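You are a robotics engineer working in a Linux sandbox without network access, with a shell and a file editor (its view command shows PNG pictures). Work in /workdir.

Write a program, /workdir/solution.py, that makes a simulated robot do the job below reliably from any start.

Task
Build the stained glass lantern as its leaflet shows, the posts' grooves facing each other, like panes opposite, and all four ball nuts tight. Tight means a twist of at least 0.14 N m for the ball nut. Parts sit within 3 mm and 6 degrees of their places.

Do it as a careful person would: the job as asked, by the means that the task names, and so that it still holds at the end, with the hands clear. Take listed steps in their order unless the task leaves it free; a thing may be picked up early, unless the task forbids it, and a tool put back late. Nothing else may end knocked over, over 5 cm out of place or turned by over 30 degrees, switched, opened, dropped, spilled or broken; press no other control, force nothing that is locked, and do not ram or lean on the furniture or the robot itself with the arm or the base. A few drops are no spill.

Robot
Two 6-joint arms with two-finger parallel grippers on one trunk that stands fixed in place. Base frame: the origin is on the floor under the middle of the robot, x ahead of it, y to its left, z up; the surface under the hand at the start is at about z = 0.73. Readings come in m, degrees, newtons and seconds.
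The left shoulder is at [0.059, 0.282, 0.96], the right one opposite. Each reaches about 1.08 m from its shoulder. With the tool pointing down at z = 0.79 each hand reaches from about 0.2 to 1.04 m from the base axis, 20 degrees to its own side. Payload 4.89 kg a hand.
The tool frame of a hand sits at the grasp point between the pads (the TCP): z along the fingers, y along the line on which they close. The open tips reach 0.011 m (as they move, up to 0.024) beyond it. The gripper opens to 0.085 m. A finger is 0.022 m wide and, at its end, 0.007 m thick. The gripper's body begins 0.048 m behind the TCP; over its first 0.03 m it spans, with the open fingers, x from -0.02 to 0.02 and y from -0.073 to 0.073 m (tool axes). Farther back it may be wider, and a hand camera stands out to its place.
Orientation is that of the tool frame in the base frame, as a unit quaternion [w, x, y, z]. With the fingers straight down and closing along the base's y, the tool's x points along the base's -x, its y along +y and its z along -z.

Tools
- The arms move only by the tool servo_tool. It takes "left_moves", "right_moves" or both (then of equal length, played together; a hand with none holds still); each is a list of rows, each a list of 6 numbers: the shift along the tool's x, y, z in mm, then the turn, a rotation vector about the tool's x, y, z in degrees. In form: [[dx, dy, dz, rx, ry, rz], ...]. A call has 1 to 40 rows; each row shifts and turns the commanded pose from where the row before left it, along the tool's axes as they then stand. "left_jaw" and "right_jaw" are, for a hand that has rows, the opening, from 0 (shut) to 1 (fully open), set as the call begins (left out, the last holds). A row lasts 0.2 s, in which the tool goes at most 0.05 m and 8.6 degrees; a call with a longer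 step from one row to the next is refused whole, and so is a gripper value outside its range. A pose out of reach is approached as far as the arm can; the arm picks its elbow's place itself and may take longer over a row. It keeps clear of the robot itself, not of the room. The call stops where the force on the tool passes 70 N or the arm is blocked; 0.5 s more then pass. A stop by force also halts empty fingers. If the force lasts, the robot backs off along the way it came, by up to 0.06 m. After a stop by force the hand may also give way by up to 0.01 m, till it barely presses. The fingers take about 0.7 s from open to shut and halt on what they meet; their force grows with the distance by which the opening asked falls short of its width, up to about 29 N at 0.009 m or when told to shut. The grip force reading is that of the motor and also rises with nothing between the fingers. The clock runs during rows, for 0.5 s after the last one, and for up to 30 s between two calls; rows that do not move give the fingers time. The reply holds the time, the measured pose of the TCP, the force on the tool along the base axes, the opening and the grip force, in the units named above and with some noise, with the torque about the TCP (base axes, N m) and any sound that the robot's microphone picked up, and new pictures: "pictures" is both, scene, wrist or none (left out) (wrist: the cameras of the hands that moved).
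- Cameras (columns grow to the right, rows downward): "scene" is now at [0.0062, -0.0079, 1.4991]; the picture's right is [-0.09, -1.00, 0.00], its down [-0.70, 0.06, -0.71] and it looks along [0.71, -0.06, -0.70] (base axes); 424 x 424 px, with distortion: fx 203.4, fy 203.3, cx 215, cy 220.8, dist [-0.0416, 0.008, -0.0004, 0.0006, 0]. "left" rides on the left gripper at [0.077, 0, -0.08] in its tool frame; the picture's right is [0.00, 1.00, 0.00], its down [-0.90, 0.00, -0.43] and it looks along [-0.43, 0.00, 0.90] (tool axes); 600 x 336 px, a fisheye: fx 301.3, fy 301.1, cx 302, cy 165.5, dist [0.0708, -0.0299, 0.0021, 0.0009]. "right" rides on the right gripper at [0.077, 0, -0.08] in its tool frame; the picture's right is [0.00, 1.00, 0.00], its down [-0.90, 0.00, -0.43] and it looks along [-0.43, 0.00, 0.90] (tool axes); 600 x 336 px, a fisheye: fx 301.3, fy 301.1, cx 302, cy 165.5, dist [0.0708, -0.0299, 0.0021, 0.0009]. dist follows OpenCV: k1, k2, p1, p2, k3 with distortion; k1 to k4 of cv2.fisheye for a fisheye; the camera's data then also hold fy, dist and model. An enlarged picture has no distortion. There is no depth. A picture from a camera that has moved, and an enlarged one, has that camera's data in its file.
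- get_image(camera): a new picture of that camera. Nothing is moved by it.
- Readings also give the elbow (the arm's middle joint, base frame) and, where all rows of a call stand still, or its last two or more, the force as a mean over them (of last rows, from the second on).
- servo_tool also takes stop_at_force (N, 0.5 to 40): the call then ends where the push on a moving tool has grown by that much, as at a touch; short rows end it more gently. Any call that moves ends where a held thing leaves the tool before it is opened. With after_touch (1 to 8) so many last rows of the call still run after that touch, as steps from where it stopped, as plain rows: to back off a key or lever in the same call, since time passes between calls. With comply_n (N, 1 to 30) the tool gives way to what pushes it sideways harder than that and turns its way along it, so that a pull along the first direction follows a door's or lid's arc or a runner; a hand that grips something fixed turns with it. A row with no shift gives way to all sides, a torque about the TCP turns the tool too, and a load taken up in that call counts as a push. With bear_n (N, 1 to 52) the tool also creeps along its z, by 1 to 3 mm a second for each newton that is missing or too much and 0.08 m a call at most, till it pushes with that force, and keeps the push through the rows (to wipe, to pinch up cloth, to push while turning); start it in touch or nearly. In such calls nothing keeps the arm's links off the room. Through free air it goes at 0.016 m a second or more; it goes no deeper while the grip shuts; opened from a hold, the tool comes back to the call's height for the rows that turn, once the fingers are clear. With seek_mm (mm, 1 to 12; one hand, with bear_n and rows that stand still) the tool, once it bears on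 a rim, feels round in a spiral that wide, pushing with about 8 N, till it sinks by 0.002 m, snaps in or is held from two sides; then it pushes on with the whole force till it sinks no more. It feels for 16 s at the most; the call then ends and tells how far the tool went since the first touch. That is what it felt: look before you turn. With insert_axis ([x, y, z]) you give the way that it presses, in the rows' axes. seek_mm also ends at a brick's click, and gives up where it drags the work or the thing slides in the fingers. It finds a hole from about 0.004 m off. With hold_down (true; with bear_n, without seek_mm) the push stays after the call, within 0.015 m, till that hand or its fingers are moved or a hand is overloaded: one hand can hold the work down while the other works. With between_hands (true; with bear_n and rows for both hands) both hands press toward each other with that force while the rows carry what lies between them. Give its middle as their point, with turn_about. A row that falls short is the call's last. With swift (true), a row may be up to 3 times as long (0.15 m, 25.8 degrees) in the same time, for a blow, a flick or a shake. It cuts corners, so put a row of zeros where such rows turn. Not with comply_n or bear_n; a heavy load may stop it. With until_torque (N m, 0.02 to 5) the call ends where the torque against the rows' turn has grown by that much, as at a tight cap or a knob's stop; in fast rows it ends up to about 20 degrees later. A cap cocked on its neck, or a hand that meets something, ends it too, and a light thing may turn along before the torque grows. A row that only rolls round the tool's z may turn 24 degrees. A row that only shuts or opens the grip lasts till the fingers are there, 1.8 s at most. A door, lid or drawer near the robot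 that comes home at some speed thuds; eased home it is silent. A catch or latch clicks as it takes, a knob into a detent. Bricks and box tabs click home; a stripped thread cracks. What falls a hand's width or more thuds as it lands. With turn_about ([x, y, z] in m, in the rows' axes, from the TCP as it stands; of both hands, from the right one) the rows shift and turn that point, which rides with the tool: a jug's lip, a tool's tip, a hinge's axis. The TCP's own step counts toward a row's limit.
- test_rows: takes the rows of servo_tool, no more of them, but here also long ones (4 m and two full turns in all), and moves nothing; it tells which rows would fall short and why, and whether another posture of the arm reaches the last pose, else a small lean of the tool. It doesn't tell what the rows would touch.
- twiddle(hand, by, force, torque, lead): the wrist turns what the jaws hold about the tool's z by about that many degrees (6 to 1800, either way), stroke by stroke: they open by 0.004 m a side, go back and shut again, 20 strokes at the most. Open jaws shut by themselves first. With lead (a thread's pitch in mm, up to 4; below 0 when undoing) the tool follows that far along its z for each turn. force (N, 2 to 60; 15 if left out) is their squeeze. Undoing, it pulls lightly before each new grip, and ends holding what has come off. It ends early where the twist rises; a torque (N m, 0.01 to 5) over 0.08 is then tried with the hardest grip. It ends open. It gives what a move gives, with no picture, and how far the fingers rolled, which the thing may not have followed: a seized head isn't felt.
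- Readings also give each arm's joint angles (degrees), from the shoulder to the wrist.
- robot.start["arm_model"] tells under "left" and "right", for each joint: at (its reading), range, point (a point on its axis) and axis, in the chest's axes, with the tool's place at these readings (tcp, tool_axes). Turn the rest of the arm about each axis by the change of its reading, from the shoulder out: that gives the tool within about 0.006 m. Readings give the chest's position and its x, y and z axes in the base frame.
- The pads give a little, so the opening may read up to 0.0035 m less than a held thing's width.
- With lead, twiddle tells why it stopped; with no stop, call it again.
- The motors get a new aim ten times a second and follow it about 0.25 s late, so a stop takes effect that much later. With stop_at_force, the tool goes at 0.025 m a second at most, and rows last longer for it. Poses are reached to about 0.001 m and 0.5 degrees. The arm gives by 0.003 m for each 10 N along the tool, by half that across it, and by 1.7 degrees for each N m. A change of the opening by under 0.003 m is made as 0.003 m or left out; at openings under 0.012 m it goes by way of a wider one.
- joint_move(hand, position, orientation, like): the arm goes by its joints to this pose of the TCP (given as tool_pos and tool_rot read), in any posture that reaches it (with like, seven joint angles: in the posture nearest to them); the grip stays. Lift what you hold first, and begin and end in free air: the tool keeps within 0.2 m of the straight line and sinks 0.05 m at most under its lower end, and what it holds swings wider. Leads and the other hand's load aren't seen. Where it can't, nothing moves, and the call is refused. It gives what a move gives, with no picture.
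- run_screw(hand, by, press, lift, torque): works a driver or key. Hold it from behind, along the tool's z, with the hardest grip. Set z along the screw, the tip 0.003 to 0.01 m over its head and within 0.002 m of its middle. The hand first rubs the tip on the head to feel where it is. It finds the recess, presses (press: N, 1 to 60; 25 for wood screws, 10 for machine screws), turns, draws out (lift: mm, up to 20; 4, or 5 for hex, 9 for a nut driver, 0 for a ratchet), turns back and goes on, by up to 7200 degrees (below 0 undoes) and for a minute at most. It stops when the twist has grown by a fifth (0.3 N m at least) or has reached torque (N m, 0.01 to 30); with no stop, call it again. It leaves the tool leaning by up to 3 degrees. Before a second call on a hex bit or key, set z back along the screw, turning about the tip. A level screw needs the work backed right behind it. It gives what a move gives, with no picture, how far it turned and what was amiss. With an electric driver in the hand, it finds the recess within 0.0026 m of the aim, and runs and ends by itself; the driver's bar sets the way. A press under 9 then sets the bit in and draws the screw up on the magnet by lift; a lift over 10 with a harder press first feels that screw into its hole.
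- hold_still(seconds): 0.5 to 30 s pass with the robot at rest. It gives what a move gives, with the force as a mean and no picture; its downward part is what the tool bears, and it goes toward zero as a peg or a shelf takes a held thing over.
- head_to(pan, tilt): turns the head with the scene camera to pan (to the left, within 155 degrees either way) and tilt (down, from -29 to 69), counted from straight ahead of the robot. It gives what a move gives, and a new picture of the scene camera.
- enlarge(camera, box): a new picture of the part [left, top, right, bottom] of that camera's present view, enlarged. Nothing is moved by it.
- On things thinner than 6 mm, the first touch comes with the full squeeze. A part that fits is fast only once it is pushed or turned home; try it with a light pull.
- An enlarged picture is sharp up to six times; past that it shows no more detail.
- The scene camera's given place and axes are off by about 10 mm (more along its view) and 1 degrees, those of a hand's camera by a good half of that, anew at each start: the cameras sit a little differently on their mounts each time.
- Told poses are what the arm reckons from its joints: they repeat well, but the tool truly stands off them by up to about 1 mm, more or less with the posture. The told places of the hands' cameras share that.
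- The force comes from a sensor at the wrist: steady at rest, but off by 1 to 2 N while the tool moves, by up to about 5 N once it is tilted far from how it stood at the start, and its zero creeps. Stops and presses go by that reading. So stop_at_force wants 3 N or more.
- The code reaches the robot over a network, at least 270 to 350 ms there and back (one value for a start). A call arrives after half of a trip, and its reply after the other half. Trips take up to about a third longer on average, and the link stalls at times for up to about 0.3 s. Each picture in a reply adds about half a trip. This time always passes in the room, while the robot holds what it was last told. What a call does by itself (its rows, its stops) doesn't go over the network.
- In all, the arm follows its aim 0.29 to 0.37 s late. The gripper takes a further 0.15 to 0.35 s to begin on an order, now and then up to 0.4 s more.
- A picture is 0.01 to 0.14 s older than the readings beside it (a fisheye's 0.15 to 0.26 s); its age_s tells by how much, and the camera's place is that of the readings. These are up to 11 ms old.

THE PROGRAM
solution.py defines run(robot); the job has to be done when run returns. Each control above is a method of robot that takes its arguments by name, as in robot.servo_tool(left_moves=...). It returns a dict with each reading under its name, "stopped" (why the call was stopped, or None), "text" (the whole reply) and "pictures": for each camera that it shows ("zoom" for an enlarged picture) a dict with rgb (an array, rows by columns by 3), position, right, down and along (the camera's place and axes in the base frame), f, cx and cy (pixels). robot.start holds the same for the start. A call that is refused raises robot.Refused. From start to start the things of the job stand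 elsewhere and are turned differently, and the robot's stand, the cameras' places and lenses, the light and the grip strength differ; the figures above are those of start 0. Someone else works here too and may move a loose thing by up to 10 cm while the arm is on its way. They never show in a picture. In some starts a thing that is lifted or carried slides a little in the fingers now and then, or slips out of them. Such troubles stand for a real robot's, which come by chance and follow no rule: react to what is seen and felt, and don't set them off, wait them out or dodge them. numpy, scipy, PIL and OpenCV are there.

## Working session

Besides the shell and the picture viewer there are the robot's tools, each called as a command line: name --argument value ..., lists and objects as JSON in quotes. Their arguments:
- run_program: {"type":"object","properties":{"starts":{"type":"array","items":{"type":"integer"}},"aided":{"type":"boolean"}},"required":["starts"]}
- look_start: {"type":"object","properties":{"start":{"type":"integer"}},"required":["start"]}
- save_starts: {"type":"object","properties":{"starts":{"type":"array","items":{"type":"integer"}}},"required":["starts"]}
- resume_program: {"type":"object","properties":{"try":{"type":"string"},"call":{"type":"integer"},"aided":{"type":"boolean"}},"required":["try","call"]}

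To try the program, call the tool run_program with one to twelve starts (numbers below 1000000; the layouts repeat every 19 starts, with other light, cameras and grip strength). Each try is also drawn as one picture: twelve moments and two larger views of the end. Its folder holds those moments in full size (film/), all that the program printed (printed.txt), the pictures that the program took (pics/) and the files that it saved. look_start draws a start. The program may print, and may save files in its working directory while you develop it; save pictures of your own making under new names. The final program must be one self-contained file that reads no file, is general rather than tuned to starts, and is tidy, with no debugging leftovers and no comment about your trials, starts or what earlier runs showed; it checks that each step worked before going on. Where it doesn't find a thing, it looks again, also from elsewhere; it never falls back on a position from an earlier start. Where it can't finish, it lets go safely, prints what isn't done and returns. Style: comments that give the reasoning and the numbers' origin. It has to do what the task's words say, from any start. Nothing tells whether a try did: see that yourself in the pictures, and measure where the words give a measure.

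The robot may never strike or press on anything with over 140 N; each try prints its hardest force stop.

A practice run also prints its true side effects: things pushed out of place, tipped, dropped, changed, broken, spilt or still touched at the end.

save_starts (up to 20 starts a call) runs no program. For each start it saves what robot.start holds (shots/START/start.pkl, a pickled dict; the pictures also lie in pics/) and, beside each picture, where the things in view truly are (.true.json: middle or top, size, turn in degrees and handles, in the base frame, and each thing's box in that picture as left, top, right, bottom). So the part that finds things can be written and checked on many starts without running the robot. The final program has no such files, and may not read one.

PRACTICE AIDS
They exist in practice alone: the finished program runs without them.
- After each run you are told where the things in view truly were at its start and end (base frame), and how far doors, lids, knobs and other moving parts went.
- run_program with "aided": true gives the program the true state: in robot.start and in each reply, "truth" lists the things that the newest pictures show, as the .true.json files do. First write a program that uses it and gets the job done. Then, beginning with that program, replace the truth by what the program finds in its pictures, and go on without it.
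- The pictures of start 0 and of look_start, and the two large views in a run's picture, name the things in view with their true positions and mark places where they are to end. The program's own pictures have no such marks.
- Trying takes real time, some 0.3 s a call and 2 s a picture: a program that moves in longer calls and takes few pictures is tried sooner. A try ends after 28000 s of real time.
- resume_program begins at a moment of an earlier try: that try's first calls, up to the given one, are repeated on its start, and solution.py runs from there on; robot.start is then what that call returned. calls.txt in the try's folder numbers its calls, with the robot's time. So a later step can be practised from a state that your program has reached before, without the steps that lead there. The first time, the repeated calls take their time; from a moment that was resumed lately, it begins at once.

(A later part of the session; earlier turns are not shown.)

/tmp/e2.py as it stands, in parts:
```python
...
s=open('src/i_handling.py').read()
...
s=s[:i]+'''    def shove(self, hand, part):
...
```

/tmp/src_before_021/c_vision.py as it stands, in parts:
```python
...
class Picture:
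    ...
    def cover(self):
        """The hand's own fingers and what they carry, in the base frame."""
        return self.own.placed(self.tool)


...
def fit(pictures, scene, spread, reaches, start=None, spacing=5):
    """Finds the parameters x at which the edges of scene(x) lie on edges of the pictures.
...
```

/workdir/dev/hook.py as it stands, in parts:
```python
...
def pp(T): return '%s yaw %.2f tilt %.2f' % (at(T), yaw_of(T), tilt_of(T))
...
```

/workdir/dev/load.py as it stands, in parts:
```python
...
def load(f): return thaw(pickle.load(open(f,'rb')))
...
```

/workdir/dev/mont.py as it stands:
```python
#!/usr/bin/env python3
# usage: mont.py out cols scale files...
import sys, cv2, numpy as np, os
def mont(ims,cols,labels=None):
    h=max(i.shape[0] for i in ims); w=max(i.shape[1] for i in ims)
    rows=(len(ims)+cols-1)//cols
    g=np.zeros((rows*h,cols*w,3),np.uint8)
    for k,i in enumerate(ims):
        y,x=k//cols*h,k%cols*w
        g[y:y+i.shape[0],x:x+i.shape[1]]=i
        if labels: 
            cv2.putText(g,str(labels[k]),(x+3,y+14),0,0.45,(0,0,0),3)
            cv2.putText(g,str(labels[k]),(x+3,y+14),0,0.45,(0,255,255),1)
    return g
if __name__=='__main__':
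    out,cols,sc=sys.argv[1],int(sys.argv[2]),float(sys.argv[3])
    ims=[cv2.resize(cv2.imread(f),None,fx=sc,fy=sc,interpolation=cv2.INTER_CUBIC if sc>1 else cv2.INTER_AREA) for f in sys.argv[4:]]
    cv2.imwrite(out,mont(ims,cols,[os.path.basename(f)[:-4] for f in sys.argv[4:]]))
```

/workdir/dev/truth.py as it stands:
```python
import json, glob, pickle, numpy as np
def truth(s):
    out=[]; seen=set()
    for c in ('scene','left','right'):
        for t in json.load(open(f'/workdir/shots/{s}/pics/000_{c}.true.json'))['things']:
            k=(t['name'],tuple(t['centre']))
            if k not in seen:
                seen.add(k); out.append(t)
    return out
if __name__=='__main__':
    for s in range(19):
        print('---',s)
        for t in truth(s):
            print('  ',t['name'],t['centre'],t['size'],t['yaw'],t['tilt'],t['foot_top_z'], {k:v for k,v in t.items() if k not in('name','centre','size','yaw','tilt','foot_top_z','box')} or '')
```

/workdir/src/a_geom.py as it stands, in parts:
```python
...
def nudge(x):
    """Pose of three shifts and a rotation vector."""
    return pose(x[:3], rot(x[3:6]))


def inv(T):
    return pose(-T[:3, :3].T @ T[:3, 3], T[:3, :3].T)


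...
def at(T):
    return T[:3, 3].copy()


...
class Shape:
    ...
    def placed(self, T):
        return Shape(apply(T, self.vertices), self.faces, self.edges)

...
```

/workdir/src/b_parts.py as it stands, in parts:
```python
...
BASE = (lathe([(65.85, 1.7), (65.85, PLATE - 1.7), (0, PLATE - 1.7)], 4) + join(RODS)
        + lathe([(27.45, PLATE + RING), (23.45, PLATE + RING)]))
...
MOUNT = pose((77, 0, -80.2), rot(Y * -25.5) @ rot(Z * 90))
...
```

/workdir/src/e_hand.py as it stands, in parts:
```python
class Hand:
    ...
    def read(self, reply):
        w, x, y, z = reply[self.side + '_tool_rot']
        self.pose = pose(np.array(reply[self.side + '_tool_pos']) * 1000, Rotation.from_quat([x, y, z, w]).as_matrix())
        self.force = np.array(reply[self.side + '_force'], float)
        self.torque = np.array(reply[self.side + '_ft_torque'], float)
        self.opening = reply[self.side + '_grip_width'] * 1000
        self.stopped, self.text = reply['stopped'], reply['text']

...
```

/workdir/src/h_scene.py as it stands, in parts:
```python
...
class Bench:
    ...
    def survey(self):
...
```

```bash
cd /workdir && sed -n 218,260p runs/023_start80/log.txt | cut -c1-170; ls runs/023_start80; sed -n 1,3p runs/023_start80/calls.txt | cut -c1-300; sed -n 545,575p runs/023_start80/calls.txt | cut -c1-260; cat src/e_hand.py
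```

```text
##### frame
measure frame [ 737.38 -239.29  757.34] yaw 2.06 tilt 0.71 q 0.95 moved [1.38 0.71 2.34] 0.6s
 follow frame q 0.93 [-0.07  0.12  0.15] [ 0.27 -0.29 -0.06]
 short -0.4 (28, 0, 4) False
!! close_on the fingers missed the frame
TROUBLE frame the fingers missed the frame [ 692.5 -241.2  827. ] yaw 92.27 tilt 179.23
##### frame
measure frame [ 738.35 -239.01  757.2 ] yaw 2.07 tilt 0.64 q 0.93 moved [ 0.97  0.28 -0.14] 0.8s
 follow frame q 0.99 [ 0.21 -0.12  0.04] [ 0.   -0.26 -0.04]
 short 0.2 (28, 0, 4) False
!! close_on the fingers missed the frame
TROUBLE frame the fingers missed the frame [ 737.8 -194.8  826.8] yaw -177.94 tilt 179.53
##### frame
measure frame [ 740.76 -222.23  757.19] yaw 7.59 tilt 0.44 q 1.01 moved [ 2.41 16.78 -0.  ] 0.7s
 follow frame q 0.99 [0.15 0.08 0.08] [ 0.09 -0.16  0.01]
 short -0.1 (28, 0, 4) False
!! close_on the fingers missed the frame
TROUBLE frame the fingers missed the frame [ 735.4 -178.   826.2] yaw -172.09 tilt 179.77
##### frame
measure frame [ 740.55 -221.68  757.33] yaw 8.26 tilt 0.58 q 1.01 moved [-0.2   0.54  0.14] 0.6s
 follow frame q 0.98 [ 0.44  0.03 -0.2 ] [-0.36 -0.3  -0.03]
 short -0.0 (28, 0, 4) False
!! close_on the fingers missed the frame
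TROUBLE frame the fingers missed the frame [ 747.8 -266.4  826.4] yaw -171.85 tilt 179.89
##### frame
measure frame [ 740.94 -221.09  757.1 ] yaw 8.17 tilt 0.46 q 0.99 moved [ 0.38  0.59 -0.24] 0.7s
 follow frame q 0.98 [ 0.23  0.67 -0.01] [-0.2  -0.19 -0.07]
 short 0.6 (28, 0, 4) False
!! close_on the fingers missed the frame
TROUBLE frame the fingers missed the frame [ 696.7 -226.6  826.9] yaw -81.97 tilt 179.89
##### frame
measure frame [ 740.94 -221.09  757.1 ] yaw 8.17 tilt 0.46 q 0.00 moved [0. 0. 0.] 0.2s
 spot frame [ 718.97 -223.09  755.  ] yaw 10.00 tilt 0.00
measure frame [ 718.48 -223.96  756.49] yaw 8.65 tilt 0.30 q 1.06 moved [-0.49 -0.87  1.49] 0.6s
 follow frame q 0.98 [-0.    0.11  0.88] [0.21 0.17 0.05]
 short -0.1 (28, 0, 4) False
!! close_on the fingers missed the frame
TROUBLE frame the fingers missed the frame [ 763.1 -216.8  826.1] yaw 98.76 tilt 179.74
##### frame
measure frame [ 712.98 -224.97  757.01] yaw 9.59 tilt 0.23 q 0.97 moved [-5.51 -1.02  0.52] 0.7s
 follow frame q 0.98 [0.08 0.04 0.18] [-0.   -0.1  -0.02]
 short 1.1 (28, 0, 4) False
!! close_on the fingers missed the frame
calls.txt
data
film
film.png
log.txt
ov
pics
printed.txt
solution.py
state
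1 2.4 s servo_tool
2 4.7 s servo_tool
3 5.0 s enlarge
545 1101.1 s servo_tool
546 1102.6 s servo_tool
547 1107.3 s servo_tool
548 1110.2 s servo_tool
549 1113.1 s servo_tool
550 1115.7 s servo_tool
551 1118.6 s servo_tool
552 1121.3 s servo_tool
553 1125.5 s servo_tool
554 1127.3 s servo_tool
555 1129.8 s servo_tool
556 1130.1 s enlarge
557 1130.7 s enlarge
558 1135.2 s servo_tool
559 1139.6 s servo_tool
560 1139.9 s enlarge
561 1144.0 s servo_tool
562 1144.3 s enlarge
563 1147.3 s servo_tool
564 1147.6 s enlarge
565 1150.0 s servo_tool
566 1151.4 s servo_tool
567 1155.9 s servo_tool
568 1158.0 s servo_tool
569 1160.5 s servo_tool
570 1162.2 s servo_tool
571 1164.3 s servo_tool
572 1164.7 s enlarge
573 1168.7 s servo_tool
574 1169.0 s enlarge
575 1172.1 s servo_tool


class Hand:
    """One arm with its gripper and camera: readings, pictures and checked moves."""

    def __init__(self, robot, side, room):
        self.robot, self.side, self.room = robot, side, room
        self.arm = Arm(side, robot.start)
        self.lens = {k: v for k, v in robot.start['pictures'][side].items() if k != 'rgb'}
        self.mount = MOUNT
        self.wood = None                    # the table's colour in this camera
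        self.table = TABLE                  # the table's height as this arm reckons
        self.carry()
        self.slips = []                     # the camera's told place less the one that the readings give
        self.parking = hand_pose((320, -self.arm.sign * 340, 1100), 0)
        self.other = None
        self.read(robot.start)
        self.stand_by()

    def read(self, reply):
        w, x, y, z = reply[self.side + '_tool_rot']
        self.pose = pose(np.array(reply[self.side + '_tool_pos']) * 1000, Rotation.from_quat([x, y, z, w]).as_matrix())
        self.force = np.array(reply[self.side + '_force'], float)
        self.torque = np.array(reply[self.side + '_ft_torque'], float)
        self.opening = reply[self.side + '_grip_width'] * 1000
        self.stopped, self.text = reply['stopped'], reply['text']

    def carry(self, part=None):
        """Notes what the hand holds, in the tool frame: as balls to keep clear, and as a shape that blocks the view."""
        self.load = moved_balls(part.held, part.kind.balls) if part else np.zeros((0, 4))
        self.carried = part.kind.bulk.placed(part.held) if part else NOTHING

    # ---- plain moves

    def play(self, poses, opening=None, **options):
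        """Runs through these tool poses, one row each; returns why it stopped, or None.
        Rows count from the commanded pose, which lies within a millimetre of the measured one."""
        if opening is not None:
            options[self.side + '_jaw'] = float(np.clip(opening / 85, 0, 1))
        steps = [inv(a) @ b for a, b in zip([self.pose] + poses, poses)]
        rows = [np.round([*at(s), *rotvec(s)], 4).tolist() for s in steps]
        for first in range(0, len(rows), 40):
            self.read(self.robot.servo_tool(**{self.side + '_moves': rows[first:first + 40]}, **options))
            if len(self.load) and 'left the tool' in (self.stopped or ''):
                raise Lost('it slipped out of the fingers')
            if self.stopped:
                break
        return self.stopped

    def line(self, goal, step=35.0, turn=7.0, rest=0, **options):
        return self.play(between(self.pose, goal, step, turn) + [goal] * rest, **options)

    def rest(self, rows=3, **options):
        return self.play([self.pose] * rows, **options)

    def move(self, way, step=15.0, **options):
        return self.line(shift(*way) @ self.pose, step, **options)

    def settle(self, goal, point=(0, 0, 0), within=0.3, tries=10):
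        """Brings a point that rides with the tool to its place; across the tool it counts most.
        The joints stick and then overshoot by some 0.3 mm, so small misses are corrected only in part."""
        for _ in range(tries):
            miss, twist = apply(goal, point) - apply(self.pose, point), rotvec(goal @ inv(self.pose))
            if norm(miss @ goal[:3, :3] * [1, 1, 0.4]) < within and norm(twist) < 0.45:
                break
            pivot = shift(*apply(self.pose, point))
            step = np.r_[miss * max(0.55, 1 - 0.35 / max(norm(miss), 0.1)), twist * (0.8 if norm(twist) > 0.35 else 0)]
            if self.line(pivot @ nudge(step) @ inv(pivot) @ self.pose, 10, rest=2):
                break

    # ---- planned moves

    def stand_by(self, T=None):
        """Notes where this arm waits, for the other one to keep clear of it."""
        T = self.pose if T is None else T
        self.waiting = np.vstack([moved_balls(T, hand_balls(85)), self.arm.balls(self.arm.joints(T))])

    def clearance(self, T, opening=None, without=(), load=None):
        """The least gap of hand, load and arm at this tool pose; far below zero if it is out of reach."""
        q = self.arm.joints(T)
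        if not self.arm.allowed(q):
            return -1e3
        own = moved_balls(T, hand_balls(round(self.opening if opening is None else opening)))
        load = moved_balls(T, self.load if load is None else load)
        links = self.arm.balls(q)
        # The links' places are known less well than the fingers', and the other arm's least.
        return min(self.room.gaps(np.vstack([own, load]), without).min(), self.room.gaps(links).min() - 10,
                   ball_gap(np.vstack([own[-8:], load]), links[:6]),
                   ball_gap(np.vstack([own[-8:], load, links]), self.other.waiting) - 25)

    def sweep(self, start, goal):
        """Poses on a straight way, along which the last joint turns evenly and so stays within its range."""
        rolls = [self.arm.joints(T) for T in (start, goal)]
        if any(q is None for q in rolls):
            return None
        axis = np.cross(start[:3, 2], goal[:3, 2])
        swing = unit(axis) * np.degrees(np.arctan2(norm(axis), start[:3, 2] @ goal[:3, 2]))
        change = rolls[1] - rolls[0]
        count = int(max(norm(at(goal) - at(start)) / 35, (norm(swing) + abs(change[5]) + abs(change[0])) / 8)) + 1
        poses = []
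        for k in np.arange(1, count) / count:
            q = self.arm.joints(pose(at(start) * (1 - k) + at(goal) * k, rot(swing * k) @ start[:3, :3]))
            if q is None:
                return None
            poses.append(self.arm.chain(np.r_[q[:5], rolls[0][5] + change[5] * k])[0])
        return poses + [goal]

    def raised(self, T, height):
        """This pose lifted to a height, and drawn toward the shoulder if the arm needs that."""
        T = shift(z=max(height - T[2, 3], 0)) @ T
        for _ in range(30):
            if self.arm.allowed(self.arm.joints(T), 3):
                break
            T = shift(*unit((self.arm.foot - at(T)) * [1, 1, 0]) * 10) @ T
        return T

    def route(self, goal, opening=None, margin=15.0):
        """A clear way to the goal: straight, over the top, or by way of the open space before the robot."""
        start = self.pose
        opening = max(self.opening, opening or 0)
        ends = [min(self.clearance(T, opening), margin) - 1 for T in (start, goal)]
        if ends[1] < -1:
            return None
        options = [[]]
        for hub in (False, True):
            for height in (850, 900, 950, 1000, 1050, 1100):
                middle = (480, -self.arm.sign * 170, height)
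                options.append([self.raised(start, height), *[pose(middle, T) for T in (start, goal) if hub],
                                self.raised(goal, height)])
        for stops in options:
            legs = [self.sweep(a, b) for a, b in zip([start] + stops, stops + [goal])
                    if not np.allclose(a, b, atol=1e-4)]
            if any(leg is None for leg in legs):
                continue
            poses = [start]
            for T in sum(legs, []):
                poses += between(poses[-1], T, 45, 8.4)
            # Over its ends the way may be as tight as they are; it has to open out from there.
            if all(self.clearance(T, opening) >= min(margin, *(gap + 0.1 * norm((at(T) - at(end))[:2])
                                                               for gap, end in zip(ends, (start, goal))))
                   for a, b in zip(poses, poses[1:]) for T in between(a, b, 18, 8.5)):
                return poses[1:] or [goal]
        return None

    def travel(self, goal, opening=None, rest=2):
        opening = None if len(self.load) else opening
        poses = self.route(goal, opening)
        if poses is None:
            self.rise_clear()
            poses = self.route(goal, opening)
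        if poses is None:
            raise Trouble(f'the {self.side} hand has no clear way')
        if self.play(poses + [goal] * rest, opening):
            raise Trouble(f'the {self.side} hand was stopped on its way: {self.stopped}')

    def rise_clear(self):
        """Goes straight up, by feel, for as long as the hand or its load seem to be in touch with something."""
        for _ in range(5):
            if (self.clearance(self.pose) > 1 or not self.arm.allowed(self.arm.joints(shift(z=30) @ self.pose))
                    or self.move((0, 0, 30), 5, rest=2, stop_at_force=12)):
                break

    def effort(self, T):
        """A rough count of the rows that it takes to get to a pose."""
        here, there = self.arm.joints(self.pose), self.arm.joints(T)
        return norm(at(T) - at(self.pose)) / 35 + np.abs(there - here)[3:].sum() / 8

    def park(self):
        """Draws the hand back over the near edge of the table, out of the other arm's way."""
        self.travel(self.parking, 85, rest=0)
        self.stand_by()

    # ---- looking

    def viewpoint(self, target, distance, yaw, slant):
        """Tool pose from which the camera sees the target in the free part of its picture, 18 degrees
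        from the fingers' direction, along a line that is slant degrees off the vertical."""
        T = hand_pose((0, 0, 0), yaw, 18 - slant)
        return pose(target - apply(T, at(self.mount) + rot(Y * -18) @ Z * distance), T)

    def yaw(self):
        return heading(-self.pose[:3, 0])

    def look(self, target, distance, yaw, slant, opening, through=None, taken=()):
        """Goes to a free viewpoint as near to the wish as can be. With through (names that do not count)
        nothing may stand in the line of sight; taken are camera poses from which the view has to differ."""
        options = sorted(((abs(turn) / 30 + abs(tip) / 12 + far * 8, distance * (1 + far), yaw + turn, slant + tip)
                          for turn in range(-180, 180, 20) for tip in (0, -12, 12, -24, 24) for far in (0, 0.25, 0.6)))
        for _, *view in options:
            T = self.viewpoint(target, *view)
            ray = at(T @ self.mount) - target
            sight = np.array([(*(target + unit(ray) * d), 9) for d in range(22, 200, 12)])
            if (any(unit(ray) @ unit(at(camera) - target) > np.cos(np.radians(20)) for camera in taken)
                    or through is not None and self.room.gaps(sight, through + ('tray', 'rack')).min() < 0):
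                continue
            if self.clearance(T, max(opening, self.opening)) > 18 and self.route(T, opening):
                return self.travel(T, opening, 3)
        raise Blind(f'the {self.side} hand has no place to look from')

    def box_round(self, points, margin=1.15):
        """The box of the fisheye picture that holds these points; no enlargement is sharp past six times."""
        seen = apply(inv(self.pose @ self.mount), np.reshape(points, (-1, 3)))
        radius = np.hypot(seen[:, 0], seen[:, 1])
        angle = np.arctan2(radius, seen[:, 2])
        bent = angle * np.polyval(np.r_[self.lens['dist'][::-1], 1], angle ** 2)
        uv = seen[:, :2] * (self.lens['f'] * bent / np.maximum(radius, 1e-6))[:, None] + [self.lens['cx'], self.lens['cy']]
        half = np.clip(np.ptp(uv, axis=0).max() / 2 * margin, 50, 168)
        middle = np.clip((uv.min(0) + uv.max(0)) / 2, half, np.array([600, 336]) - half)
        return [int(round(v)) for v in (*(middle - half), *(middle + half))]

    def picture(self, box):
        picture = Picture(self.robot.enlarge(camera=self.side, box=box)['pictures']['zoom'], self)
        # The camera's told pose is finer than the readings but stands off them by a nearly fixed amount.
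        tool = picture.tool
        self.slips.append(np.r_[at(tool) - at(self.pose), rotvec(tool @ inv(self.pose))])
        slip = np.median(self.slips[-9:], axis=0)
        picture.tool = pose(at(tool) - slip[:3], rot(-slip[3:]) @ tool[:3, :3])
        return picture

    def picture_of(self, points, margin=1.15):
        return self.picture(self.box_round(points, margin))
```

```bash
cd /workdir && for d in runs/023_*; do echo $d; grep -e "measure frame" -e "close_on.*frame" -e "close_on.*dish" -e "^calib" $d/log.txt | head -5 | cut -c1-200; done; grep -n "FRAME_H\|TRAY" src/b_parts.py; ls runs/023_start80/ov | grep frame | head -30; ls runs/023_start80/film
```

```text
runs/023_start67
calib [-3.43  4.22 -2.71  0.24  0.03  0.59  0.03 -1.4   0.9   0.08  0.04  1.71] [0.96 0.89 0.84 0.94 0.94 0.93]
calib [ 4.92 -5.98 -4.25 -0.19 -0.04 -0.26  1.12 -0.55  1.46  0.02 -0.01 -0.16] [0.93 0.91 0.82 0.91 0.93 0.9 ]
 close_on #93 dish tool [ 706.8 -264.2  768.5] yaw -102.34 tilt 179.66 held [-0.01  0.    0.46] F [0.  0.4 1.8] T [-70.  50.  20.] open 45.7 
measure frame [ 834.14 -179.85  753.32] yaw 1.16 tilt 0.33 q 0.89 moved [ 0.14  0.15 -1.68] 0.6s
 close_on #497 frame tool [ 789.4 -180.5  778.2] yaw -88.87 tilt 179.68 held [-0.02  0.    0.2 ] F [ 0.7  0.3 -0.9] T [-80. 130.   0.] open 28.1 
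runs/023_start69
calib [-2.09 -5.66 -2.46 -0.2  -0.05 -0.29 -5.79  3.09  1.84  0.02 -0.11 -2.7 ] [0.93 0.92 0.84 0.9  0.91 0.9 ]
calib [ 0.28 -1.9  -6.17  0.26  0.22 -0.03 -0.47  0.39 -1.09  0.02  0.13 -0.14] [0.95 0.93 0.88 0.93 0.93 0.93]
 close_on #71 dish tool [ 527.1 -346.   767. ] yaw -169.90 tilt 179.51 held [0.02 0.   0.46] F [-0.3  0.  -0.1] T [-10. -40.  20.] open 45.5 
!! close_on the dish is no longer where it was
 close_on #96 dish tool [ 544.  -261.1  765.4] yaw -42.56 tilt 179.89 held [0.   0.   0.49] F [-0.5  0.1 -0.2] T [-30. -70.   0.] open 45.5 
runs/023_start72
calib [ -3.48   0.18 -11.06  -0.17  -0.25   0.2   -1.26  -0.75   2.16  -0.01  -0.03  -2.19] [0.93 0.92 0.91 0.89 0.91 0.92]
calib [ 5.4  -1.89 -4.1  -0.44  0.52 -0.38 -0.01  0.41 -0.87  0.05  0.02 -0.09] [0.93 0.9  0.86 0.92 0.92 0.9 ]
 close_on #123 dish tool [881.  -74.7 757.2] yaw 137.69 tilt 179.89 held [-0.22  0.    0.09] F [0.2 0.5 0.4] T [-70.  30.   0.] open 45.6 
measure frame [ 814.62 -249.76  752.43] yaw -1.79 tilt 0.39 q 0.93 moved [ 0.62  0.24 -2.57] 0.6s
 close_on #777 frame tool [ 859.8 -250.9  776.7] yaw -91.94 tilt 179.68 held [ 0.08  0.   -0.11] F [-0.2 -0.1  0.8] T [ 30. -10.   0.] open 27.9 
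runs/023_start76
calib [ 1.91  0.67 -7.61 -0.29 -0.35  0.   -5.37 -3.16  0.65  0.06  0.04  0.97] [0.95 0.9  0.9  0.94 0.93 0.93]
calib [ 1.55  3.56 12.69 -0.42 -0.38  0.01  0.5  -0.37  0.51 -0.06 -0.04 -0.06] [0.94 0.9  0.88 0.94 0.91 0.93]
 close_on #59 dish tool [539.3 -65.3 756.6] yaw 135.69 tilt 179.74 held [0.01 0.   0.35] F [-0.2  0.2  0.5] T [-40. -30.  10.] open 45.6 
measure frame [ 840.1  -193.99  751.69] yaw -2.53 tilt 0.28 q 0.90 moved [ 0.1   0.01 -3.31] 0.6s
 close_on #441 frame tool [ 884.8 -195.9  776.2] yaw -92.43 tilt 179.77 held [ 0.03  0.   -0.09] F [-0.7  0.2  0.8] T [-10. -60.   0.] open 27.9 
runs/023_start77
calib [ 1.38 -4.32  0.92 -0.02  0.55 -0.53  2.15  1.28  1.6   0.08  0.12 -1.92] [0.92 0.93 0.92 0.89 0.88 0.9 ]
calib [-1.75  1.15  5.75 -0.09  0.08  0.14 -0.45 -0.96 -1.29 -0.08 -0.05 -0.16] [0.9  0.91 0.84 0.9  0.81 0.89]
 close_on #76 dish tool [ 549.5 -414.2  753.7] yaw -131.32 tilt 169.19 held [ 0.43  0.   -0.02] F [ 0.4 -1.1  0.9] T [170.  50. -20.] open 45.6 
!! close_on the dish is no longer where it was
 close_on #103 dish tool [357.7 -40.9 755.8] yaw 151.40 tilt 179.77 held [-0.11  0.   -0.21] F [-0.1 -0.9  0. ] T [150. -20.   0.] open 45.6 
runs/023_start78
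calib [-2.37  2.98  7.99 -0.22  0.33 -0.25 -4.54 -4.89  1.21 -0.   -0.03 -3.98] [0.93 0.94 0.85 0.9  0.92 0.93]
calib [-8.32 -2.96 -0.28  0.18  0.17 -0.28 -0.04  0.11 -0.37 -0.02  0.04  0.38] [0.94 0.92 0.88 0.92 0.93 0.93]
 close_on #97 dish tool [ 578.4 -535.3  754.8] yaw 168.47 tilt 169.03 held [-0.11  0.    0.54] F [ 0.5 -0.3 -0.6] T [30. 70. 10.] open 45.4 
 close_on #113 dish tool [406.    8.7 757. ] yaw 135.33 tilt 179.64 held [-0.38  0.    0.48] F [-0.4 -0.1  0.3] T [ 10. -40.  10.] open 45.4 
measure frame [ 633.04 -306.88  751.97] yaw 0.18 tilt 0.21 q 0.95 moved [ 1.04 -0.88 -3.03] 0.9s
runs/023_start79
calib [-1.86  0.13  5.89  0.01  0.06 -0.2  -1.7  -1.76  1.24 -0.01 -0.    0.48] [0.93 0.92 0.88 0.94 0.94 0.92]
calib [-1.46 -1.94  4.59  0.18  0.28 -0.21 -0.52  0.16 -0.08  0.02  0.05  0.15] [0.95 0.94 0.88 0.95 0.88 0.91]
 close_on #123 dish tool [ 714.7 -311.3  762.1] yaw 84.27 tilt 163.73 held [ 0.01  0.   -0.09] F [-1.2  0.6  0.4] T [-100. -120.  -40.] open 45.1 
 close_on #143 dish tool [ 715.  -309.4  762.2] yaw 165.96 tilt 162.99 held [-0.57  0.    0.23] F [-1.   0.4  0.4] T [-60. -90. -20.] open 45.6 
 close_on #157 dish tool [ 715.8 -309.   762. ] yaw -102.64 tilt 162.95 held [0.07 0.   0.01] F [-1.4  0.5  0.7] T [ -90. -140.  -30.] open 45.1 
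runs/023_start80
calib [-1.01  1.67  7.52 -0.13  0.39  0.08  5.2   3.    1.18 -0.11  0.09 -3.95] [0.93 0.91 0.8  0.92 0.94 0.93]
calib [ -2.23   2.43 -19.94  -0.42  -0.08  -0.19  -1.34  -0.23   5.34   0.11  -0.01   0.08] [0.93 0.86 0.72 0.94 0.9  0.92]
!! close_on the fingers missed the dish
!! close_on the fingers missed the dish
 close_on #98 dish tool [ 605.9 -256.1  771.1] yaw -135.59 tilt 179.43 held [ 0.01  0.   -0.23] F [-1.3  0.4  0.7] T [ -60. -180.    0.] open 45.6 
runs/023_start81
calib [ 4.36  5.04  2.73 -0.16  0.24  0.08  6.39  2.67  1.15  0.07  0.11 -3.33] [0.94 0.9  0.87 0.92 0.94 0.94]
calib [-2.41  3.9   5.87  0.03  0.3   0.27  0.72 -0.86 -0.23 -0.11 -0.12 -0.05] [0.93 0.9  0.78 0.92 0.92 0.89]
 close_on #73 dish tool [ 430.8 -273.1  756.9] yaw 123.79 tilt 179.49 held [0.4  0.   0.48] F [0.  0.4 0.2] T [-70.  20.   0.] open 45.6 
measure frame [ 783.15 -207.34  751.76] yaw -0.12 tilt 0.10 q 0.89 moved [ 1.15  0.66 -3.24] 0.6s
 close_on #467 frame tool [ 737.8 -206.4  776.8] yaw 89.68 tilt 179.43 held [-0.47  0.    0.14] F [-1.6 -0.8  0. ] T [  70. -270.   20.] open 27.9 
runs/023_start82
calib [  4.38   1.61 -14.63  -0.24   0.14  -0.04  -0.56   1.11   0.51  -0.02   0.01  -3.09] [0.91 0.9  0.82 0.89 0.93 0.88]
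calib [-1.21 -2.58 -5.11  0.26  0.29  0.17  0.   -0.17  0.84 -0.03 -0.03 -0.06] [0.93 0.9  0.8  0.9  0.93 0.91]
 close_on #96 dish tool [ 554.5 -277.   767.7] yaw -146.03 tilt 179.54 held [0.33 0.   0.55] F [-0.3  0.4  0.6] T [-40. -30. -10.] open 45.5 
measure frame [ 723.14 -288.32  752.03] yaw 9.45 tilt 0.32 q 0.99 moved [ 1.14 -0.32 -2.97] 0.7s
 close_on #561 frame tool [ 767.1 -280.3  777. ] yaw -80.43 tilt 179.74 held [0.2  0.   0.52] F [-1.4  0.1  0.2] T [   0. -200.  -20.] open 28.0 
12:POST_H, PANE_H, PANE_W, PANE_T, FRAME_H = 110.0, 108.0, 77.0, 3.6, 8.0
14:NUT_Z = FRAME_Z + FRAME_H
35:FRAME = (lathe([(31, 0), (59, 0), (59, FRAME_H), (31, FRAME_H), (31, 0)], 4)
36:         + join(lathe([(3.5, 0), (3.5, FRAME_H)], 12).placed(shift(ROD_AT * x, ROD_AT * y)) for x, y in CORNERS))
42:TRAY = (-135, 135, -104.5, 104.5, 0, BOARD)
43:TRAY_BARS = [(-4, 128, y - 4.5, y + 4.5, BOARD, 22) for y in (11, 65)]        # the frame rests on these
122_frame.jpg
123_frame.jpg
124_f_frame.jpg
125_frame.jpg
126_frame.jpg
127_f_frame.jpg
128_frame.jpg
129_frame.jpg
130_f_frame.jpg
131_frame.jpg
132_frame.jpg
133_f_frame.jpg
134_frame.jpg
135_frame.jpg
136_f_frame.jpg
137_frame.jpg
138_frame.jpg
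141_frame.jpg
142_frame.jpg
143_f_frame.jpg
144_frame.jpg
145_frame.jpg
146_f_frame.jpg
00_0s.png
01_42s.png
02_82s.png
03_161s.png
04_233s.png
05_326s.png
06_454s.png
07_629s.png
08_816s.png
09_1010s.png
10_1181s.png
11_1351s.png
```

```bash
cd /workdir && cat src/c_vision.py && cat dev/load.py && ls runs/023_start80/data | head
```

```text
# ---------------------------------------------------------------- fitting shapes to pictures

class Picture:
    """An enlarged (so undistorted) picture, with the pose of the tool that carried the camera."""

    def __init__(self, data, hand):
        self.rgb, self.f, self.middle = data['rgb'], data['f'], np.array([data['cx'], data['cy']])
        axes = Rotation.from_matrix(np.array([data['right'], data['down'], data['along']]).T).as_matrix()
        self.tool = pose(np.array(data['position']) * 1000, axes) @ inv(MOUNT)
        self.hand, self.own = hand, finger_cover(hand.opening) + hand.carried
        self.plain = False      # a plain picture shows outlines only
        # Logarithms make an edge equally strong in light and in shadow; the 25 tames dark grain.
        self.logs = np.log(cv2.GaussianBlur(self.rgb.astype(np.float32), (0, 0), 0.8) + 25)

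    @property
    def camera(self):
        return self.tool @ self.hand.mount

    def pixels(self, points):
        """Pixels of points in the camera's frame."""
        return points[:, :2] / np.maximum(points[:, 2:], 1) * self.f + self.middle

    def project(self, points):
        return self.pixels(apply(inv(self.camera), np.reshape(points, (-1, 3))))

    def holds(self, uv, margin=4):
        height, width = self.rgb.shape[:2]
        return ((uv > margin) & (uv < [width - 1 - margin, height - 1 - margin])).all(-1)

    def cover(self):
        """The hand's own fingers and what they carry, in the base frame."""
        return self.own.placed(self.tool)


def hidden(points, shape):
    """Which points lie behind the shape; both in the camera's frame."""
    quads = shape.vertices[shape.faces]
    normals = np.cross(quads[:, 2] - quads[:, 0], quads[:, 3] - quads[:, 1])
    offsets = (normals * quads[:, 0]).sum(1)
    share = offsets / (points @ normals.T + 1e-12)
    hit = (share > 0) & (share < 1 - 0.8 / np.linalg.norm(points, axis=1, keepdims=True))
    for k in range(4):
        hit &= points @ (np.cross(quads[:, k], quads[:, (k + 1) % 4]) * np.sign(offsets)[:, None]).T >= 0
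    return hit.any(1)


def silhouette(picture, vertices, faces):
    """What these faces, given in the camera's frame, cover of the picture, at half its size."""
    mask = np.zeros(picture.rgb[::2, ::2].shape[:2], np.uint8)
    for quad in np.round(np.clip(picture.pixels(vertices), -1e4, 1e4)[faces] * 4).astype(np.int32):
        cv2.fillConvexPoly(mask, quad, 1, shift=3)
    return mask


def edge_points(picture, shape, spacing):
    """Evenly spaced visible points on the edges of a shape that is given in the camera's frame."""
    V, quads, edges = shape.vertices, shape.vertices[shape.faces], shape.edges
    facing = (np.cross(quads[:, 2] - quads[:, 0], quads[:, 3] - quads[:, 1]) * quads[:, 0]).sum(1) > 0
    edges = edges[((edges[:, 2] < 0) | (facing[edges[:, 2]] != facing[edges[:, 3]])) & (V[edges[:, :2], 2] > 15).all(1)]
    along = picture.pixels(V[edges[:, 1]]) - picture.pixels(V[edges[:, 0]])
    lengths = np.linalg.norm(along, axis=1)
    ends = np.r_[0, np.cumsum(np.minimum(lengths, 1500))]
    marks = np.arange(spacing / 2, ends[-1], spacing)
    k = np.searchsorted(ends, marks, 'right') - 1
    i, j, t = edges[k, 0], edges[k, 1], (marks - ends[k]) / (ends[k + 1] - ends[k])
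    t = (t * V[i, 2] / (t * V[i, 2] + (1 - t) * V[j, 2]))[:, None]
    points = V[i] * (1 - t) + V[j] * t
    uv = picture.pixels(points)
    ok = picture.holds(uv)
    if picture.plain:
        body = silhouette(picture, V, shape.faces[np.isin(shape.faces[:, 0], shape.edges[:, :2])])
        ok[ok] = cv2.erode(body, np.ones((3, 3), np.uint8))[tuple(np.round(uv[ok, ::-1].T / 2).astype(int))] == 0
    ok[ok] = ~hidden(points[ok], shape)
    return i[ok], j[ok], t[ok], uv[ok], (along[k] / lengths[k, None])[ok]


def edges_near(picture, uv, tangents, reach):
    """Offsets and strengths (0 to 1) of the four strongest parallel edges within reach of each point."""
    normals, steps = tangents[:, ::-1] * [-1, 1], np.arange(-reach - 2, reach + 3)
    lines = []
    for side in (-2, 0, 2):
        grid = (uv[:, None] + normals[:, None] * steps[:, None] + tangents[:, None] * side).astype(np.float32)
        lines.append(cv2.remap(picture.logs, grid[..., 0], grid[..., 1], cv2.INTER_LINEAR,
                               borderMode=cv2.BORDER_REPLICATE))
    mean = sum(lines) / 3
    slope = (np.linalg.norm(mean[:, 2:] - mean[:, :-2], axis=2) / 2
             - np.linalg.norm(lines[2] - lines[0], axis=2)[:, 1:-1] / 4)
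    left, mid, right = slope[:, :-2], slope[:, 1:-1], slope[:, 2:]
    peaks = np.where((mid >= left) & (mid > right), np.maximum(mid - 0.008, 0), 0)     # 0.008 is grain
    offsets = steps[2:-2] + np.clip((left - right) / np.minimum(2 * (left + right - 2 * mid), -1e-9), -0.5, 0.5)
    best = np.argsort(-peaks, 1)[:, :4]
    peaks = np.take_along_axis(peaks, best, 1)
    return normals, np.take_along_axis(offsets, best, 1), peaks / (peaks + 0.04)


def fit(pictures, scene, spread, reaches, start=None, spacing=5):
    """Finds the parameters x at which the edges of scene(x) lie on edges of the pictures.

    scene(x) gives one shape for each picture, in its camera's frame; spread says how far from 0
    each parameter may be. Each model point is drawn softly to the edges near it, less and less far.
    Returns x and, for each picture, the share of the points that ended on an edge.
    """
    spread = np.asarray(spread, float)
    x = np.zeros(len(spread)) if start is None else np.array(start, float)
    quality = np.zeros(len(pictures))
    for reach in reaches:
        moved = [scene(x + 0.01 * step) for step in np.eye(len(x))]
        rows = []
        for n, (picture, shape) in enumerate(zip(pictures, scene(x))):
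            i, j, t, uv, tangents = edge_points(picture, shape, spacing)
            if len(i) >= 12:
                normals, offsets, strengths = edges_near(picture, uv, tangents, reach)
                slopes = [((picture.pixels(m[n].vertices[i] * (1 - t) + m[n].vertices[j] * t) - uv) * normals).sum(1)
                          for m in moved]
                rows.append((np.transpose(slopes) / 0.01, offsets, strengths, np.full(len(i), n)))
        if not rows:
            return x, np.zeros(len(pictures))
        J, offsets, strengths, owner = (np.concatenate(part) for part in zip(*rows))
        dx = np.zeros(len(x))
        for sigma in np.geomspace(reach / 2, max(reach / 8, 0.8), 12):
            pull = strengths * np.exp(-0.5 * ((offsets - (J @ dx)[:, None]) / sigma) ** 2)
            pull /= pull.sum(1, keepdims=True) + 0.3
            weight = 0.25 / sigma ** 2          # neighbouring points err alike, so four count as one
            dx = np.linalg.solve(J.T @ (J * pull.sum(1, keepdims=True)) * weight + np.diag(spread ** -2),
                                 J.T @ (pull * offsets).sum(1) * weight - x / spread ** 2)
        x = x + dx
        near = ((np.abs(offsets - (J @ dx)[:, None]) < 1.6) * strengths).max(1)
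        quality = np.array([np.minimum(near[owner == n] * 4, 1).mean() if (owner == n).any() else 0.0
                            for n in range(len(pictures))])
    return x, quality


def fit_pose(pictures, shape, guess, spread, reaches=(16, 8, 4, 3), axes=None, others=None, spacing=5):
    """Pose of one shape near a guess, and the share of its edges that the worst picture confirms.
    spread: shifts along and turns about the given axes. others: a shape that may stand in front."""
    axes = shift(*at(guess)) if axes is None else axes
    rest = inv(axes) @ guess
    cameras = [inv(p.camera) for p in pictures]
    covers = [(p.cover() if others is None else p.cover() + others.blind()).placed(c) for p, c in zip(pictures, cameras)]

    def scene(x):
        return [shape.placed(c @ axes @ nudge(x) @ rest) + cover for c, cover in zip(cameras, covers)]
    x, quality = fit(pictures, scene, np.maximum(spread, 1e-3), reaches, spacing=spacing)
    return axes @ nudge(x) @ rest, float(quality.min())
import glob,pickle,sys
for f in sorted(glob.glob('/workdir/src/[a-y]_*.py'))+['/workdir/dev/hook.py']: exec(compile(open(f).read(),f,'exec'))
sys.path.insert(0,'/workdir/dev')
from mont import mont
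from truth import truth
def load(f): return thaw(pickle.load(open(f,'rb')))
def bright(im): return (255*(im[...,::-1]/255.)**0.75).astype(np.uint8).copy()
001_scan.pkl
002_scan.pkl
003_calib.pkl
004_calib.pkl
005_m_nut3.pkl
006_f_nut3.pkl
007_h_nut3.pkl
008_m_dish.pkl
009_f_dish.pkl
010_m_dish.pkl
```

```bash
cd /workdir && cat > dev/c1.py <<'E'
exec(open('/workdir/dev/load.py').read())
def cal(P, base, spread, reaches, start=None):
    def scene(x):
        b = BASE.placed(base @ nudge(x[6:]))
        return [(b + p.cover()).placed(inv(p.tool @ MOUNT @ nudge(x[:6]))) for p in P]
    return fit(P, scene, spread, reaches, start, spacing=7)
if __name__=='__main__':
    for f in sorted(glob.glob('runs/023_start80/data/*calib*')):
        P, base = load(f)
        spread = (10, 10, 12, 0.6, 0.6, 0.6, 12, 12, 2, 0.2, 0.2, 4)
        print(f, pp(base), [at(p.tool).round() for p in P], [p.f for p in P])
        x,q=cal(P,base,spread,(60, 40, 24, 12, 6, 3, 3)); print(x,q)
        x,q=cal(P,base,spread,(12,6,6,3,3,3,3),x); print(x,q)
        s2=list(spread); s2[8]=0.01
        x,q=cal(P,base,s2,(60, 40, 24, 12, 6, 3, 3)); print(x,q)
        x,q=cal(P,base,spread,(12,6,6,3,3,3,3),x); print(x,q)
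E
python3 dev/c1.py; grep -h "^calib" runs/02[0-3]_*/log.txt | tr -d '[]' | awk '{print $4, $10}' | sort -n | awk '{a[NR]=$0} END{for(i=1;i<=6;i++)print a[i]; print "..."; for(i=NR-5;i<=NR;i++)print a[i]; print NR}'
```

```text
runs/023_start80/data/003_calib.pkl [600. -76. 730.] yaw 0.00 tilt 0.00 [array([564., -76., 973.]), array([625., -34., 970.]), array([ 623., -104.,  972.]), array([666., -76., 965.]), array([588., -41., 972.]), array([576., -97., 974.])] [649.7, 584.9, 499.1, 822.9, 537.8, 570.0]
[-1.02  1.67  7.51 -0.13  0.4   0.08  5.2   3.    1.17 -0.11  0.09 -3.95] [0.93 0.91 0.81 0.93 0.94 0.92]
[-1.02  1.68  7.51 -0.13  0.4   0.08  5.2   3.    1.18 -0.11  0.09 -3.94] [0.93 0.91 0.8  0.92 0.94 0.92]
[-0.99  1.75  8.16 -0.07  0.4   0.02  5.13  2.98  0.01 -0.11  0.11 -3.88] [0.92 0.9  0.78 0.9  0.91 0.94]
[-1.02  1.67  7.51 -0.13  0.4   0.08  5.2   3.    1.17 -0.11  0.09 -3.95] [0.93 0.91 0.81 0.92 0.94 0.92]
runs/023_start80/data/004_calib.pkl [605.2  -73.   731.18] yaw -3.95 tilt 0.14 [array([570., -73., 975.]), array([628., -31., 971.]), array([625., -98., 974.]), array([669., -73., 966.]), array([593., -42., 975.]), array([579., -94., 974.])] [624.9, 600.1, 495.2, 782.2, 522.8, 565.2]
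[ -2.22   2.42 -19.93  -0.42  -0.08  -0.18  -1.33  -0.23   5.35   0.11  -0.02   0.07] [0.93 0.86 0.72 0.93 0.9  0.92]
[ -2.25   2.42 -19.94  -0.42  -0.07  -0.19  -1.33  -0.23   5.36   0.12  -0.02   0.09] [0.93 0.86 0.72 0.93 0.91 0.93]
[ -1.7    4.04 -19.7   -0.01  -0.22  -0.    -1.4   -0.58   0.    -0.06   0.01  -0.13] [0.65 0.69 0.58 0.67 0.7  0.67]
[ -2.24   2.43 -19.94  -0.42  -0.08  -0.18  -1.33  -0.23   5.34   0.11  -0.02   0.07] [0.93 0.85 0.71 0.94 0.91 0.93]
-19.94 5.34
-14.63 0.51
-13.5 0.31
-11.44 0.48
-11.06 2.16
-10.29 1.01
...
8.26 0.23
8.32 1.38
8.67 0.83
10.11 -0.69
12.69 0.51
20.95 -0.48
84
```

```bash
cd /workdir && cat > dev/c2.py <<'E'
exec(open('/workdir/dev/load.py').read())
for r in ('023_start80','023_start81','023_start82','023_start76'):
    st=pickle.load(open(f'runs/{r}/state/survey.pkl','rb'))
    for side in ('left','right'):
        h=st['hands'][side]; s=np.array(h['slips'])
        print(r,side,len(s),'table %.2f'%h['table'],'med',np.median(s,0),'sd',s.std(0))
st=pickle.load(open(f'runs/023_start80/state/survey.pkl','rb'))
print(np.array(st['hands']['right']['slips']))
E
python3 dev/c2.py; grep -e "^measure" -e "^ lantern" -e "^ sink" -e "^ aim" -e "#####" -e " held" runs/023_start80/log.txt | sed -n 1,60p | cut -c1-150
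```

```text
023_start80 left 12 table 731.18 med [-0.45 -0.37  0.1  -0.06 -0.01 -0.02] sd [0.16 0.15 0.19 0.05 0.06 0.04]
023_start80 right 12 table 736.53 med [ 0.36  0.09 -6.   -0.06  0.01 -0.02] sd [1.79 1.31 0.48 0.04 0.02 0.04]
023_start81 left 12 table 731.15 med [-0.13 -0.35 -0.01 -0.01  0.07 -0.02] sd [0.09 0.21 0.08 0.04 0.05 0.03]
023_start81 right 12 table 730.91 med [-0.68 -0.71  0.07  0.    0.07 -0.02] sd [0.18 0.22 0.1  0.04 0.04 0.05]
023_start82 left 12 table 730.51 med [ 0.33 -0.33 -0.08 -0.05  0.03  0.06] sd [0.22 0.18 0.22 0.05 0.03 0.04]
023_start82 right 12 table 731.35 med [ 0.06 -0.94  0.06 -0.05  0.    0.08] sd [0.14 0.22 0.2  0.04 0.03 0.05]
023_start76 left 12 table 730.65 med [-0.35  0.15 -0.15  0.02  0.06 -0.04] sd [0.08 0.07 0.13 0.04 0.03 0.05]
023_start76 right 12 table 731.16 med [-0.52  0.56  0.13  0.01  0.05 -0.04] sd [0.1  0.26 0.14 0.04 0.02 0.04]
[[ 2.81  0.   -5.49 -0.02  0.02 -0.02]
 [ 2.82 -0.   -5.47 -0.02  0.01 -0.02]
 [ 1.06  0.17 -6.04 -0.12  0.01 -0.05]
 [ 1.07  0.27 -6.13 -0.12  0.   -0.05]
 [ 0.31  0.09 -6.24 -0.06  0.02 -0.  ]
 [ 0.42  0.09 -6.34 -0.06  0.01  0.  ]
 [ 2.69 -0.1  -5.25 -0.05 -0.03 -0.03]
 [-0.58  0.79 -6.22 -0.05 -0.04  0.01]
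 [-3.18  2.73 -5.17 -0.04 -0.03 -0.07]
 [-0.47  0.29 -5.95 -0.1  -0.   -0.01]
 [ 0.26 -3.39 -4.83  0.04 -0.01 -0.13]
 [-2.08 -0.9  -6.14 -0.08  0.04 -0.08]]
measure nut 3 [ 578.07 -192.9   756.14] yaw 63.16 tilt 89.77 q 0.71 moved [10.07 -6.9  21.14] 1.6s
 close_on #55 nut 3 tool [ 571.3 -188.8  770.4] yaw 162.17 tilt 178.28 held [-0.67  0.   -0.33] F [-0.2  0.   0.4] T [  0. -20.  10.] open 19.7 
 held nut 3 q 0.70 [1.29 0.13 1.07] [ 0.03  0.31 -0.26] open 19.7
##### dish
measure dish [ 612.78 -258.45  746.51] yaw 1.72 tilt 0.21 q 0.93 moved [ 0.78 -0.45 10.16] 0.5s
##### dish
measure dish [ 606.44 -255.07  746.58] yaw 0.35 tilt 0.09 q 0.74 moved [-6.34  3.38  0.07] 0.4s
##### dish
measure dish [ 605.32 -253.54  746.24] yaw -0.66 tilt 1.11 q 0.53 moved [-1.12  1.54 -0.34] 0.4s
 close_on #98 dish tool [ 605.9 -256.1  771.1] yaw -135.59 tilt 179.43 held [ 0.01  0.   -0.23] F [-1.3  0.4  0.7] T [ -60. -180.    0.] open 45.6 
 held dish q 0.89 [ 0.45 -0.17 -0.37] [-0.12  0.39  0.01] open 45.6
 lantern q 0.87 [-0.45 -1.25 -0.63] [-0.01 -0.03  0.03]
 held dish q 0.89 [-0.11  0.06  0.05] [-0.05 -0.12 -0.04] open 45.6
 held dish q 0.91 [ 0.28 -0.01 -0.33] [ 0.01  0.17 -0.04] open 45.6
 lantern q 0.94 [ 0.68 -0.45  0.09] [-0.06 -0.01  0.04]
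 aim #107 [-0.37  0.44  9.78] [-0.16 -0.09 -0.1 ] F [-0.3  0.4 -0.1] T [-70. -40.  10.] open 45.6 
 sink #118 to -3.0 [ 0.38 -1.13  1.68] [-0.16 -0.09 -0.1 ] F [-0.5  0.   0.2] T [ -90. -160.   10.] open 45.6 STOP
 sink #121 to -3.0 [0.12 0.55 3.48] [-0.16 -0.09 -0.1 ] F [-0.4  0.3  0.4] T [   0. -120.  -10.] open 45.6 STOP
 sink #128 to -3.0 [-0.05 -1.02  1.48] [-0.16 -0.09 -0.1 ] F [-0.1  0.2  0.1] T [-70. -80.  10.] open 45.6 STOP
 lantern q 0.88 [ 1.25 -0.83  0.38] [-0.04 -0.05 -0.11]
##### light
measure light [ 821.4  -450.58  737.37] yaw 3.31 tilt 0.12 q 0.99 moved [ 3.4  -0.58  3.87] 0.3s
 close_on #143 light tool [ 821.8 -450.2  768.6] yaw 153.65 tilt 180.00 held [0.02 0.   1.65] F [-1.1  0.5  3.3] T [ -10. -100.   10.] open 36.0 
 held light q 0.09 [ 0.74  0.37 -0.09] [ 0.02 -0.22 -0.01] open 34.7
##### light
measure light [ 817.27 -457.8   737.76] yaw 2.01 tilt 0.63 q 0.71 moved [-4.14 -7.21  0.38] 0.3s
 close_on #157 light tool [ 818.6 -456.   761.4] yaw -118.05 tilt 168.37 held [ 0.11  0.   -0.03] F [-0.9 -0.1  0. ] T [ -20. -130.   40.] open 37.7 
 held light q 0.92 [-0.24 -0.14 -0.54] [ 0.02  0.18 -0.03] open 37.7
measure light [428.52 -62.59 735.11] yaw 0.67 tilt 0.19 q 0.83 moved [-1.63  0.6  -1.42] 0.4s
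 close_on #177 light tool [428.1 -62.2 768.1] yaw -164.49 tilt 179.54 held [0.38 0.   1.57] F [-1.4 -0.2  5. ] T [ 70. -90.   0.] open 36.7 
 held light q 0.77 [ 0.33 -0.17 -0.88] [0.34 0.77 0.03] open 36.4
 lantern q 0.87 [-2.31  1.81 -0.36] [0.09 0.08 0.01]
 held light q 0.76 [ 0.07  0.03 -0.13] [-0.03 -0.02 -0.04] open 36.4
 held light q 0.77 [ 0.07  0.01 -0.13] [-0.05 -0.02  0.01] open 36.4
 lantern q 0.94 [-0.28  0.09  0.02] [-0.02 -0.01 -0.05]
 aim #186 [-0.2   0.59 16.82] [-0.15  0.21 -0.06] F [-0.3 -0.1 -0.2] T [  0. -40.   0.] open 36.4 
 sink #197 to 3.1 [0.73 0.71 3.32] [-0.15  0.21 -0.06] F [-0.5  0.   0.2] T [  0. -70. -10.] open 36.4 STOP
 lantern q 0.92 [-0.15  0.49  0.45] [0.   0.04 0.05]
##### post 1
measure post 1 [538.89 221.03 740.44] yaw 174.40 tilt 0.14 q 0.80 moved [-4.    1.39  0.44] 0.1s
 close_on #216 post 1 tool [538.8 222.2 846.4] yaw -95.59 tilt 179.84 held [0.01 0.   0.15] F [ 0.7  0.  -0.2] T [-20. 120.  10.] open 20.1 
 held post 1 q 0.90 [-0.61 -0.64  1.  ] [0.4  0.53 0.12] open 20.1
 lantern q 0.86 [ 2.38  0.1  -5.19] [-0.08  0.03 -0.04]
 held post 1 q 0.90 [ 0.26  0.06 -0.62] [-0.07 -0.19  0.12] open 20.1
 held post 1 q 0.86 [ 0.05  0.07 -0.09] [-0.04 -0.05 -0.04] open 20.1
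 lantern q 0.88 [-0.14  0.21  0.2 ] [ 0.03  0.01 -0.  ]
 aim #225 [  0.17   0.12 135.19] [-0.1  -0.25 -0.06] F [ 1.1 -0.1  0.1] T [ 20. 160.  10.] open 20.1 
 sink #227 to 122.0 [ -1.21  -0.01 122.29] [-0.04  0.32 -0.07] F [ 1.3  0.2 -0.8] T [-40. 200.  10.] open 20.1 
 sink #233 to 5.0 [-1.03 -1.13  9.29] [-0.11  0.07 -0.07] F [ 1.7  4.  -1.6] T [-100.  210.  -10.] open 20.1 STOP
 sink #235 to 5.0 [-1.3  -1.    5.29] [-0.03  0.15 -0.07] F [1.3 1.1 0.5] T [-50. 200.  10.] open 20.1 
 sink #236 to -4.0 [-1.1  -1.09 -1.81] [-0.03  0.15 -0.07] F [0.9 0.6 0. ] T [-20. 120.  10.] open 20.1 STOP
 lantern q 0.86 [ 0.43 -0.12 -0.36] [-0.01  0.   -0.04]
##### post 2
measure post 2 [534.7  177.47 740.32] yaw 84.20 tilt 0.10 q 0.82 moved [-3.6   1.59  0.32] 0.1s
 close_on #249 post 2 tool [535.3 178.8 846.3] yaw -95.51 tilt 179.68 held [0.31 0.   0.23] F [1.1 0.7 0.2] T [-100.  170.   10.] open 20.1 
 held post 2 q 0.92 [-0.24  0.26  0.25] [-0.23  0.15  0.37] open 20.1
 lantern q 0.89 [ 0.21  0.56 -0.22] [ 0.06 -0.08 -0.02]
 held post 2 q 0.90 [ 0.22 -0.04 -0.07] [ 0.03  0.09 -0.12] open 20.1
 held post 2 q 0.90 [ 0.02 -0.01  0.05] [0.01 0.06 0.02] open 20.1
 lantern q 0.89 [-0.24 -0.18  0.04] [-0.02  0.   -0.03]
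```

save_starts --starts '[80,42,82]'

```text
shots/80: start.pkl, pics/000_scene.true.json, pics/000_right.true.json, pics/000_left.true.json
shots/42: start.pkl, pics/000_scene.true.json, pics/000_right.true.json, pics/000_left.true.json
shots/82: start.pkl, pics/000_scene.true.json, pics/000_right.true.json, pics/000_left.true.json
```

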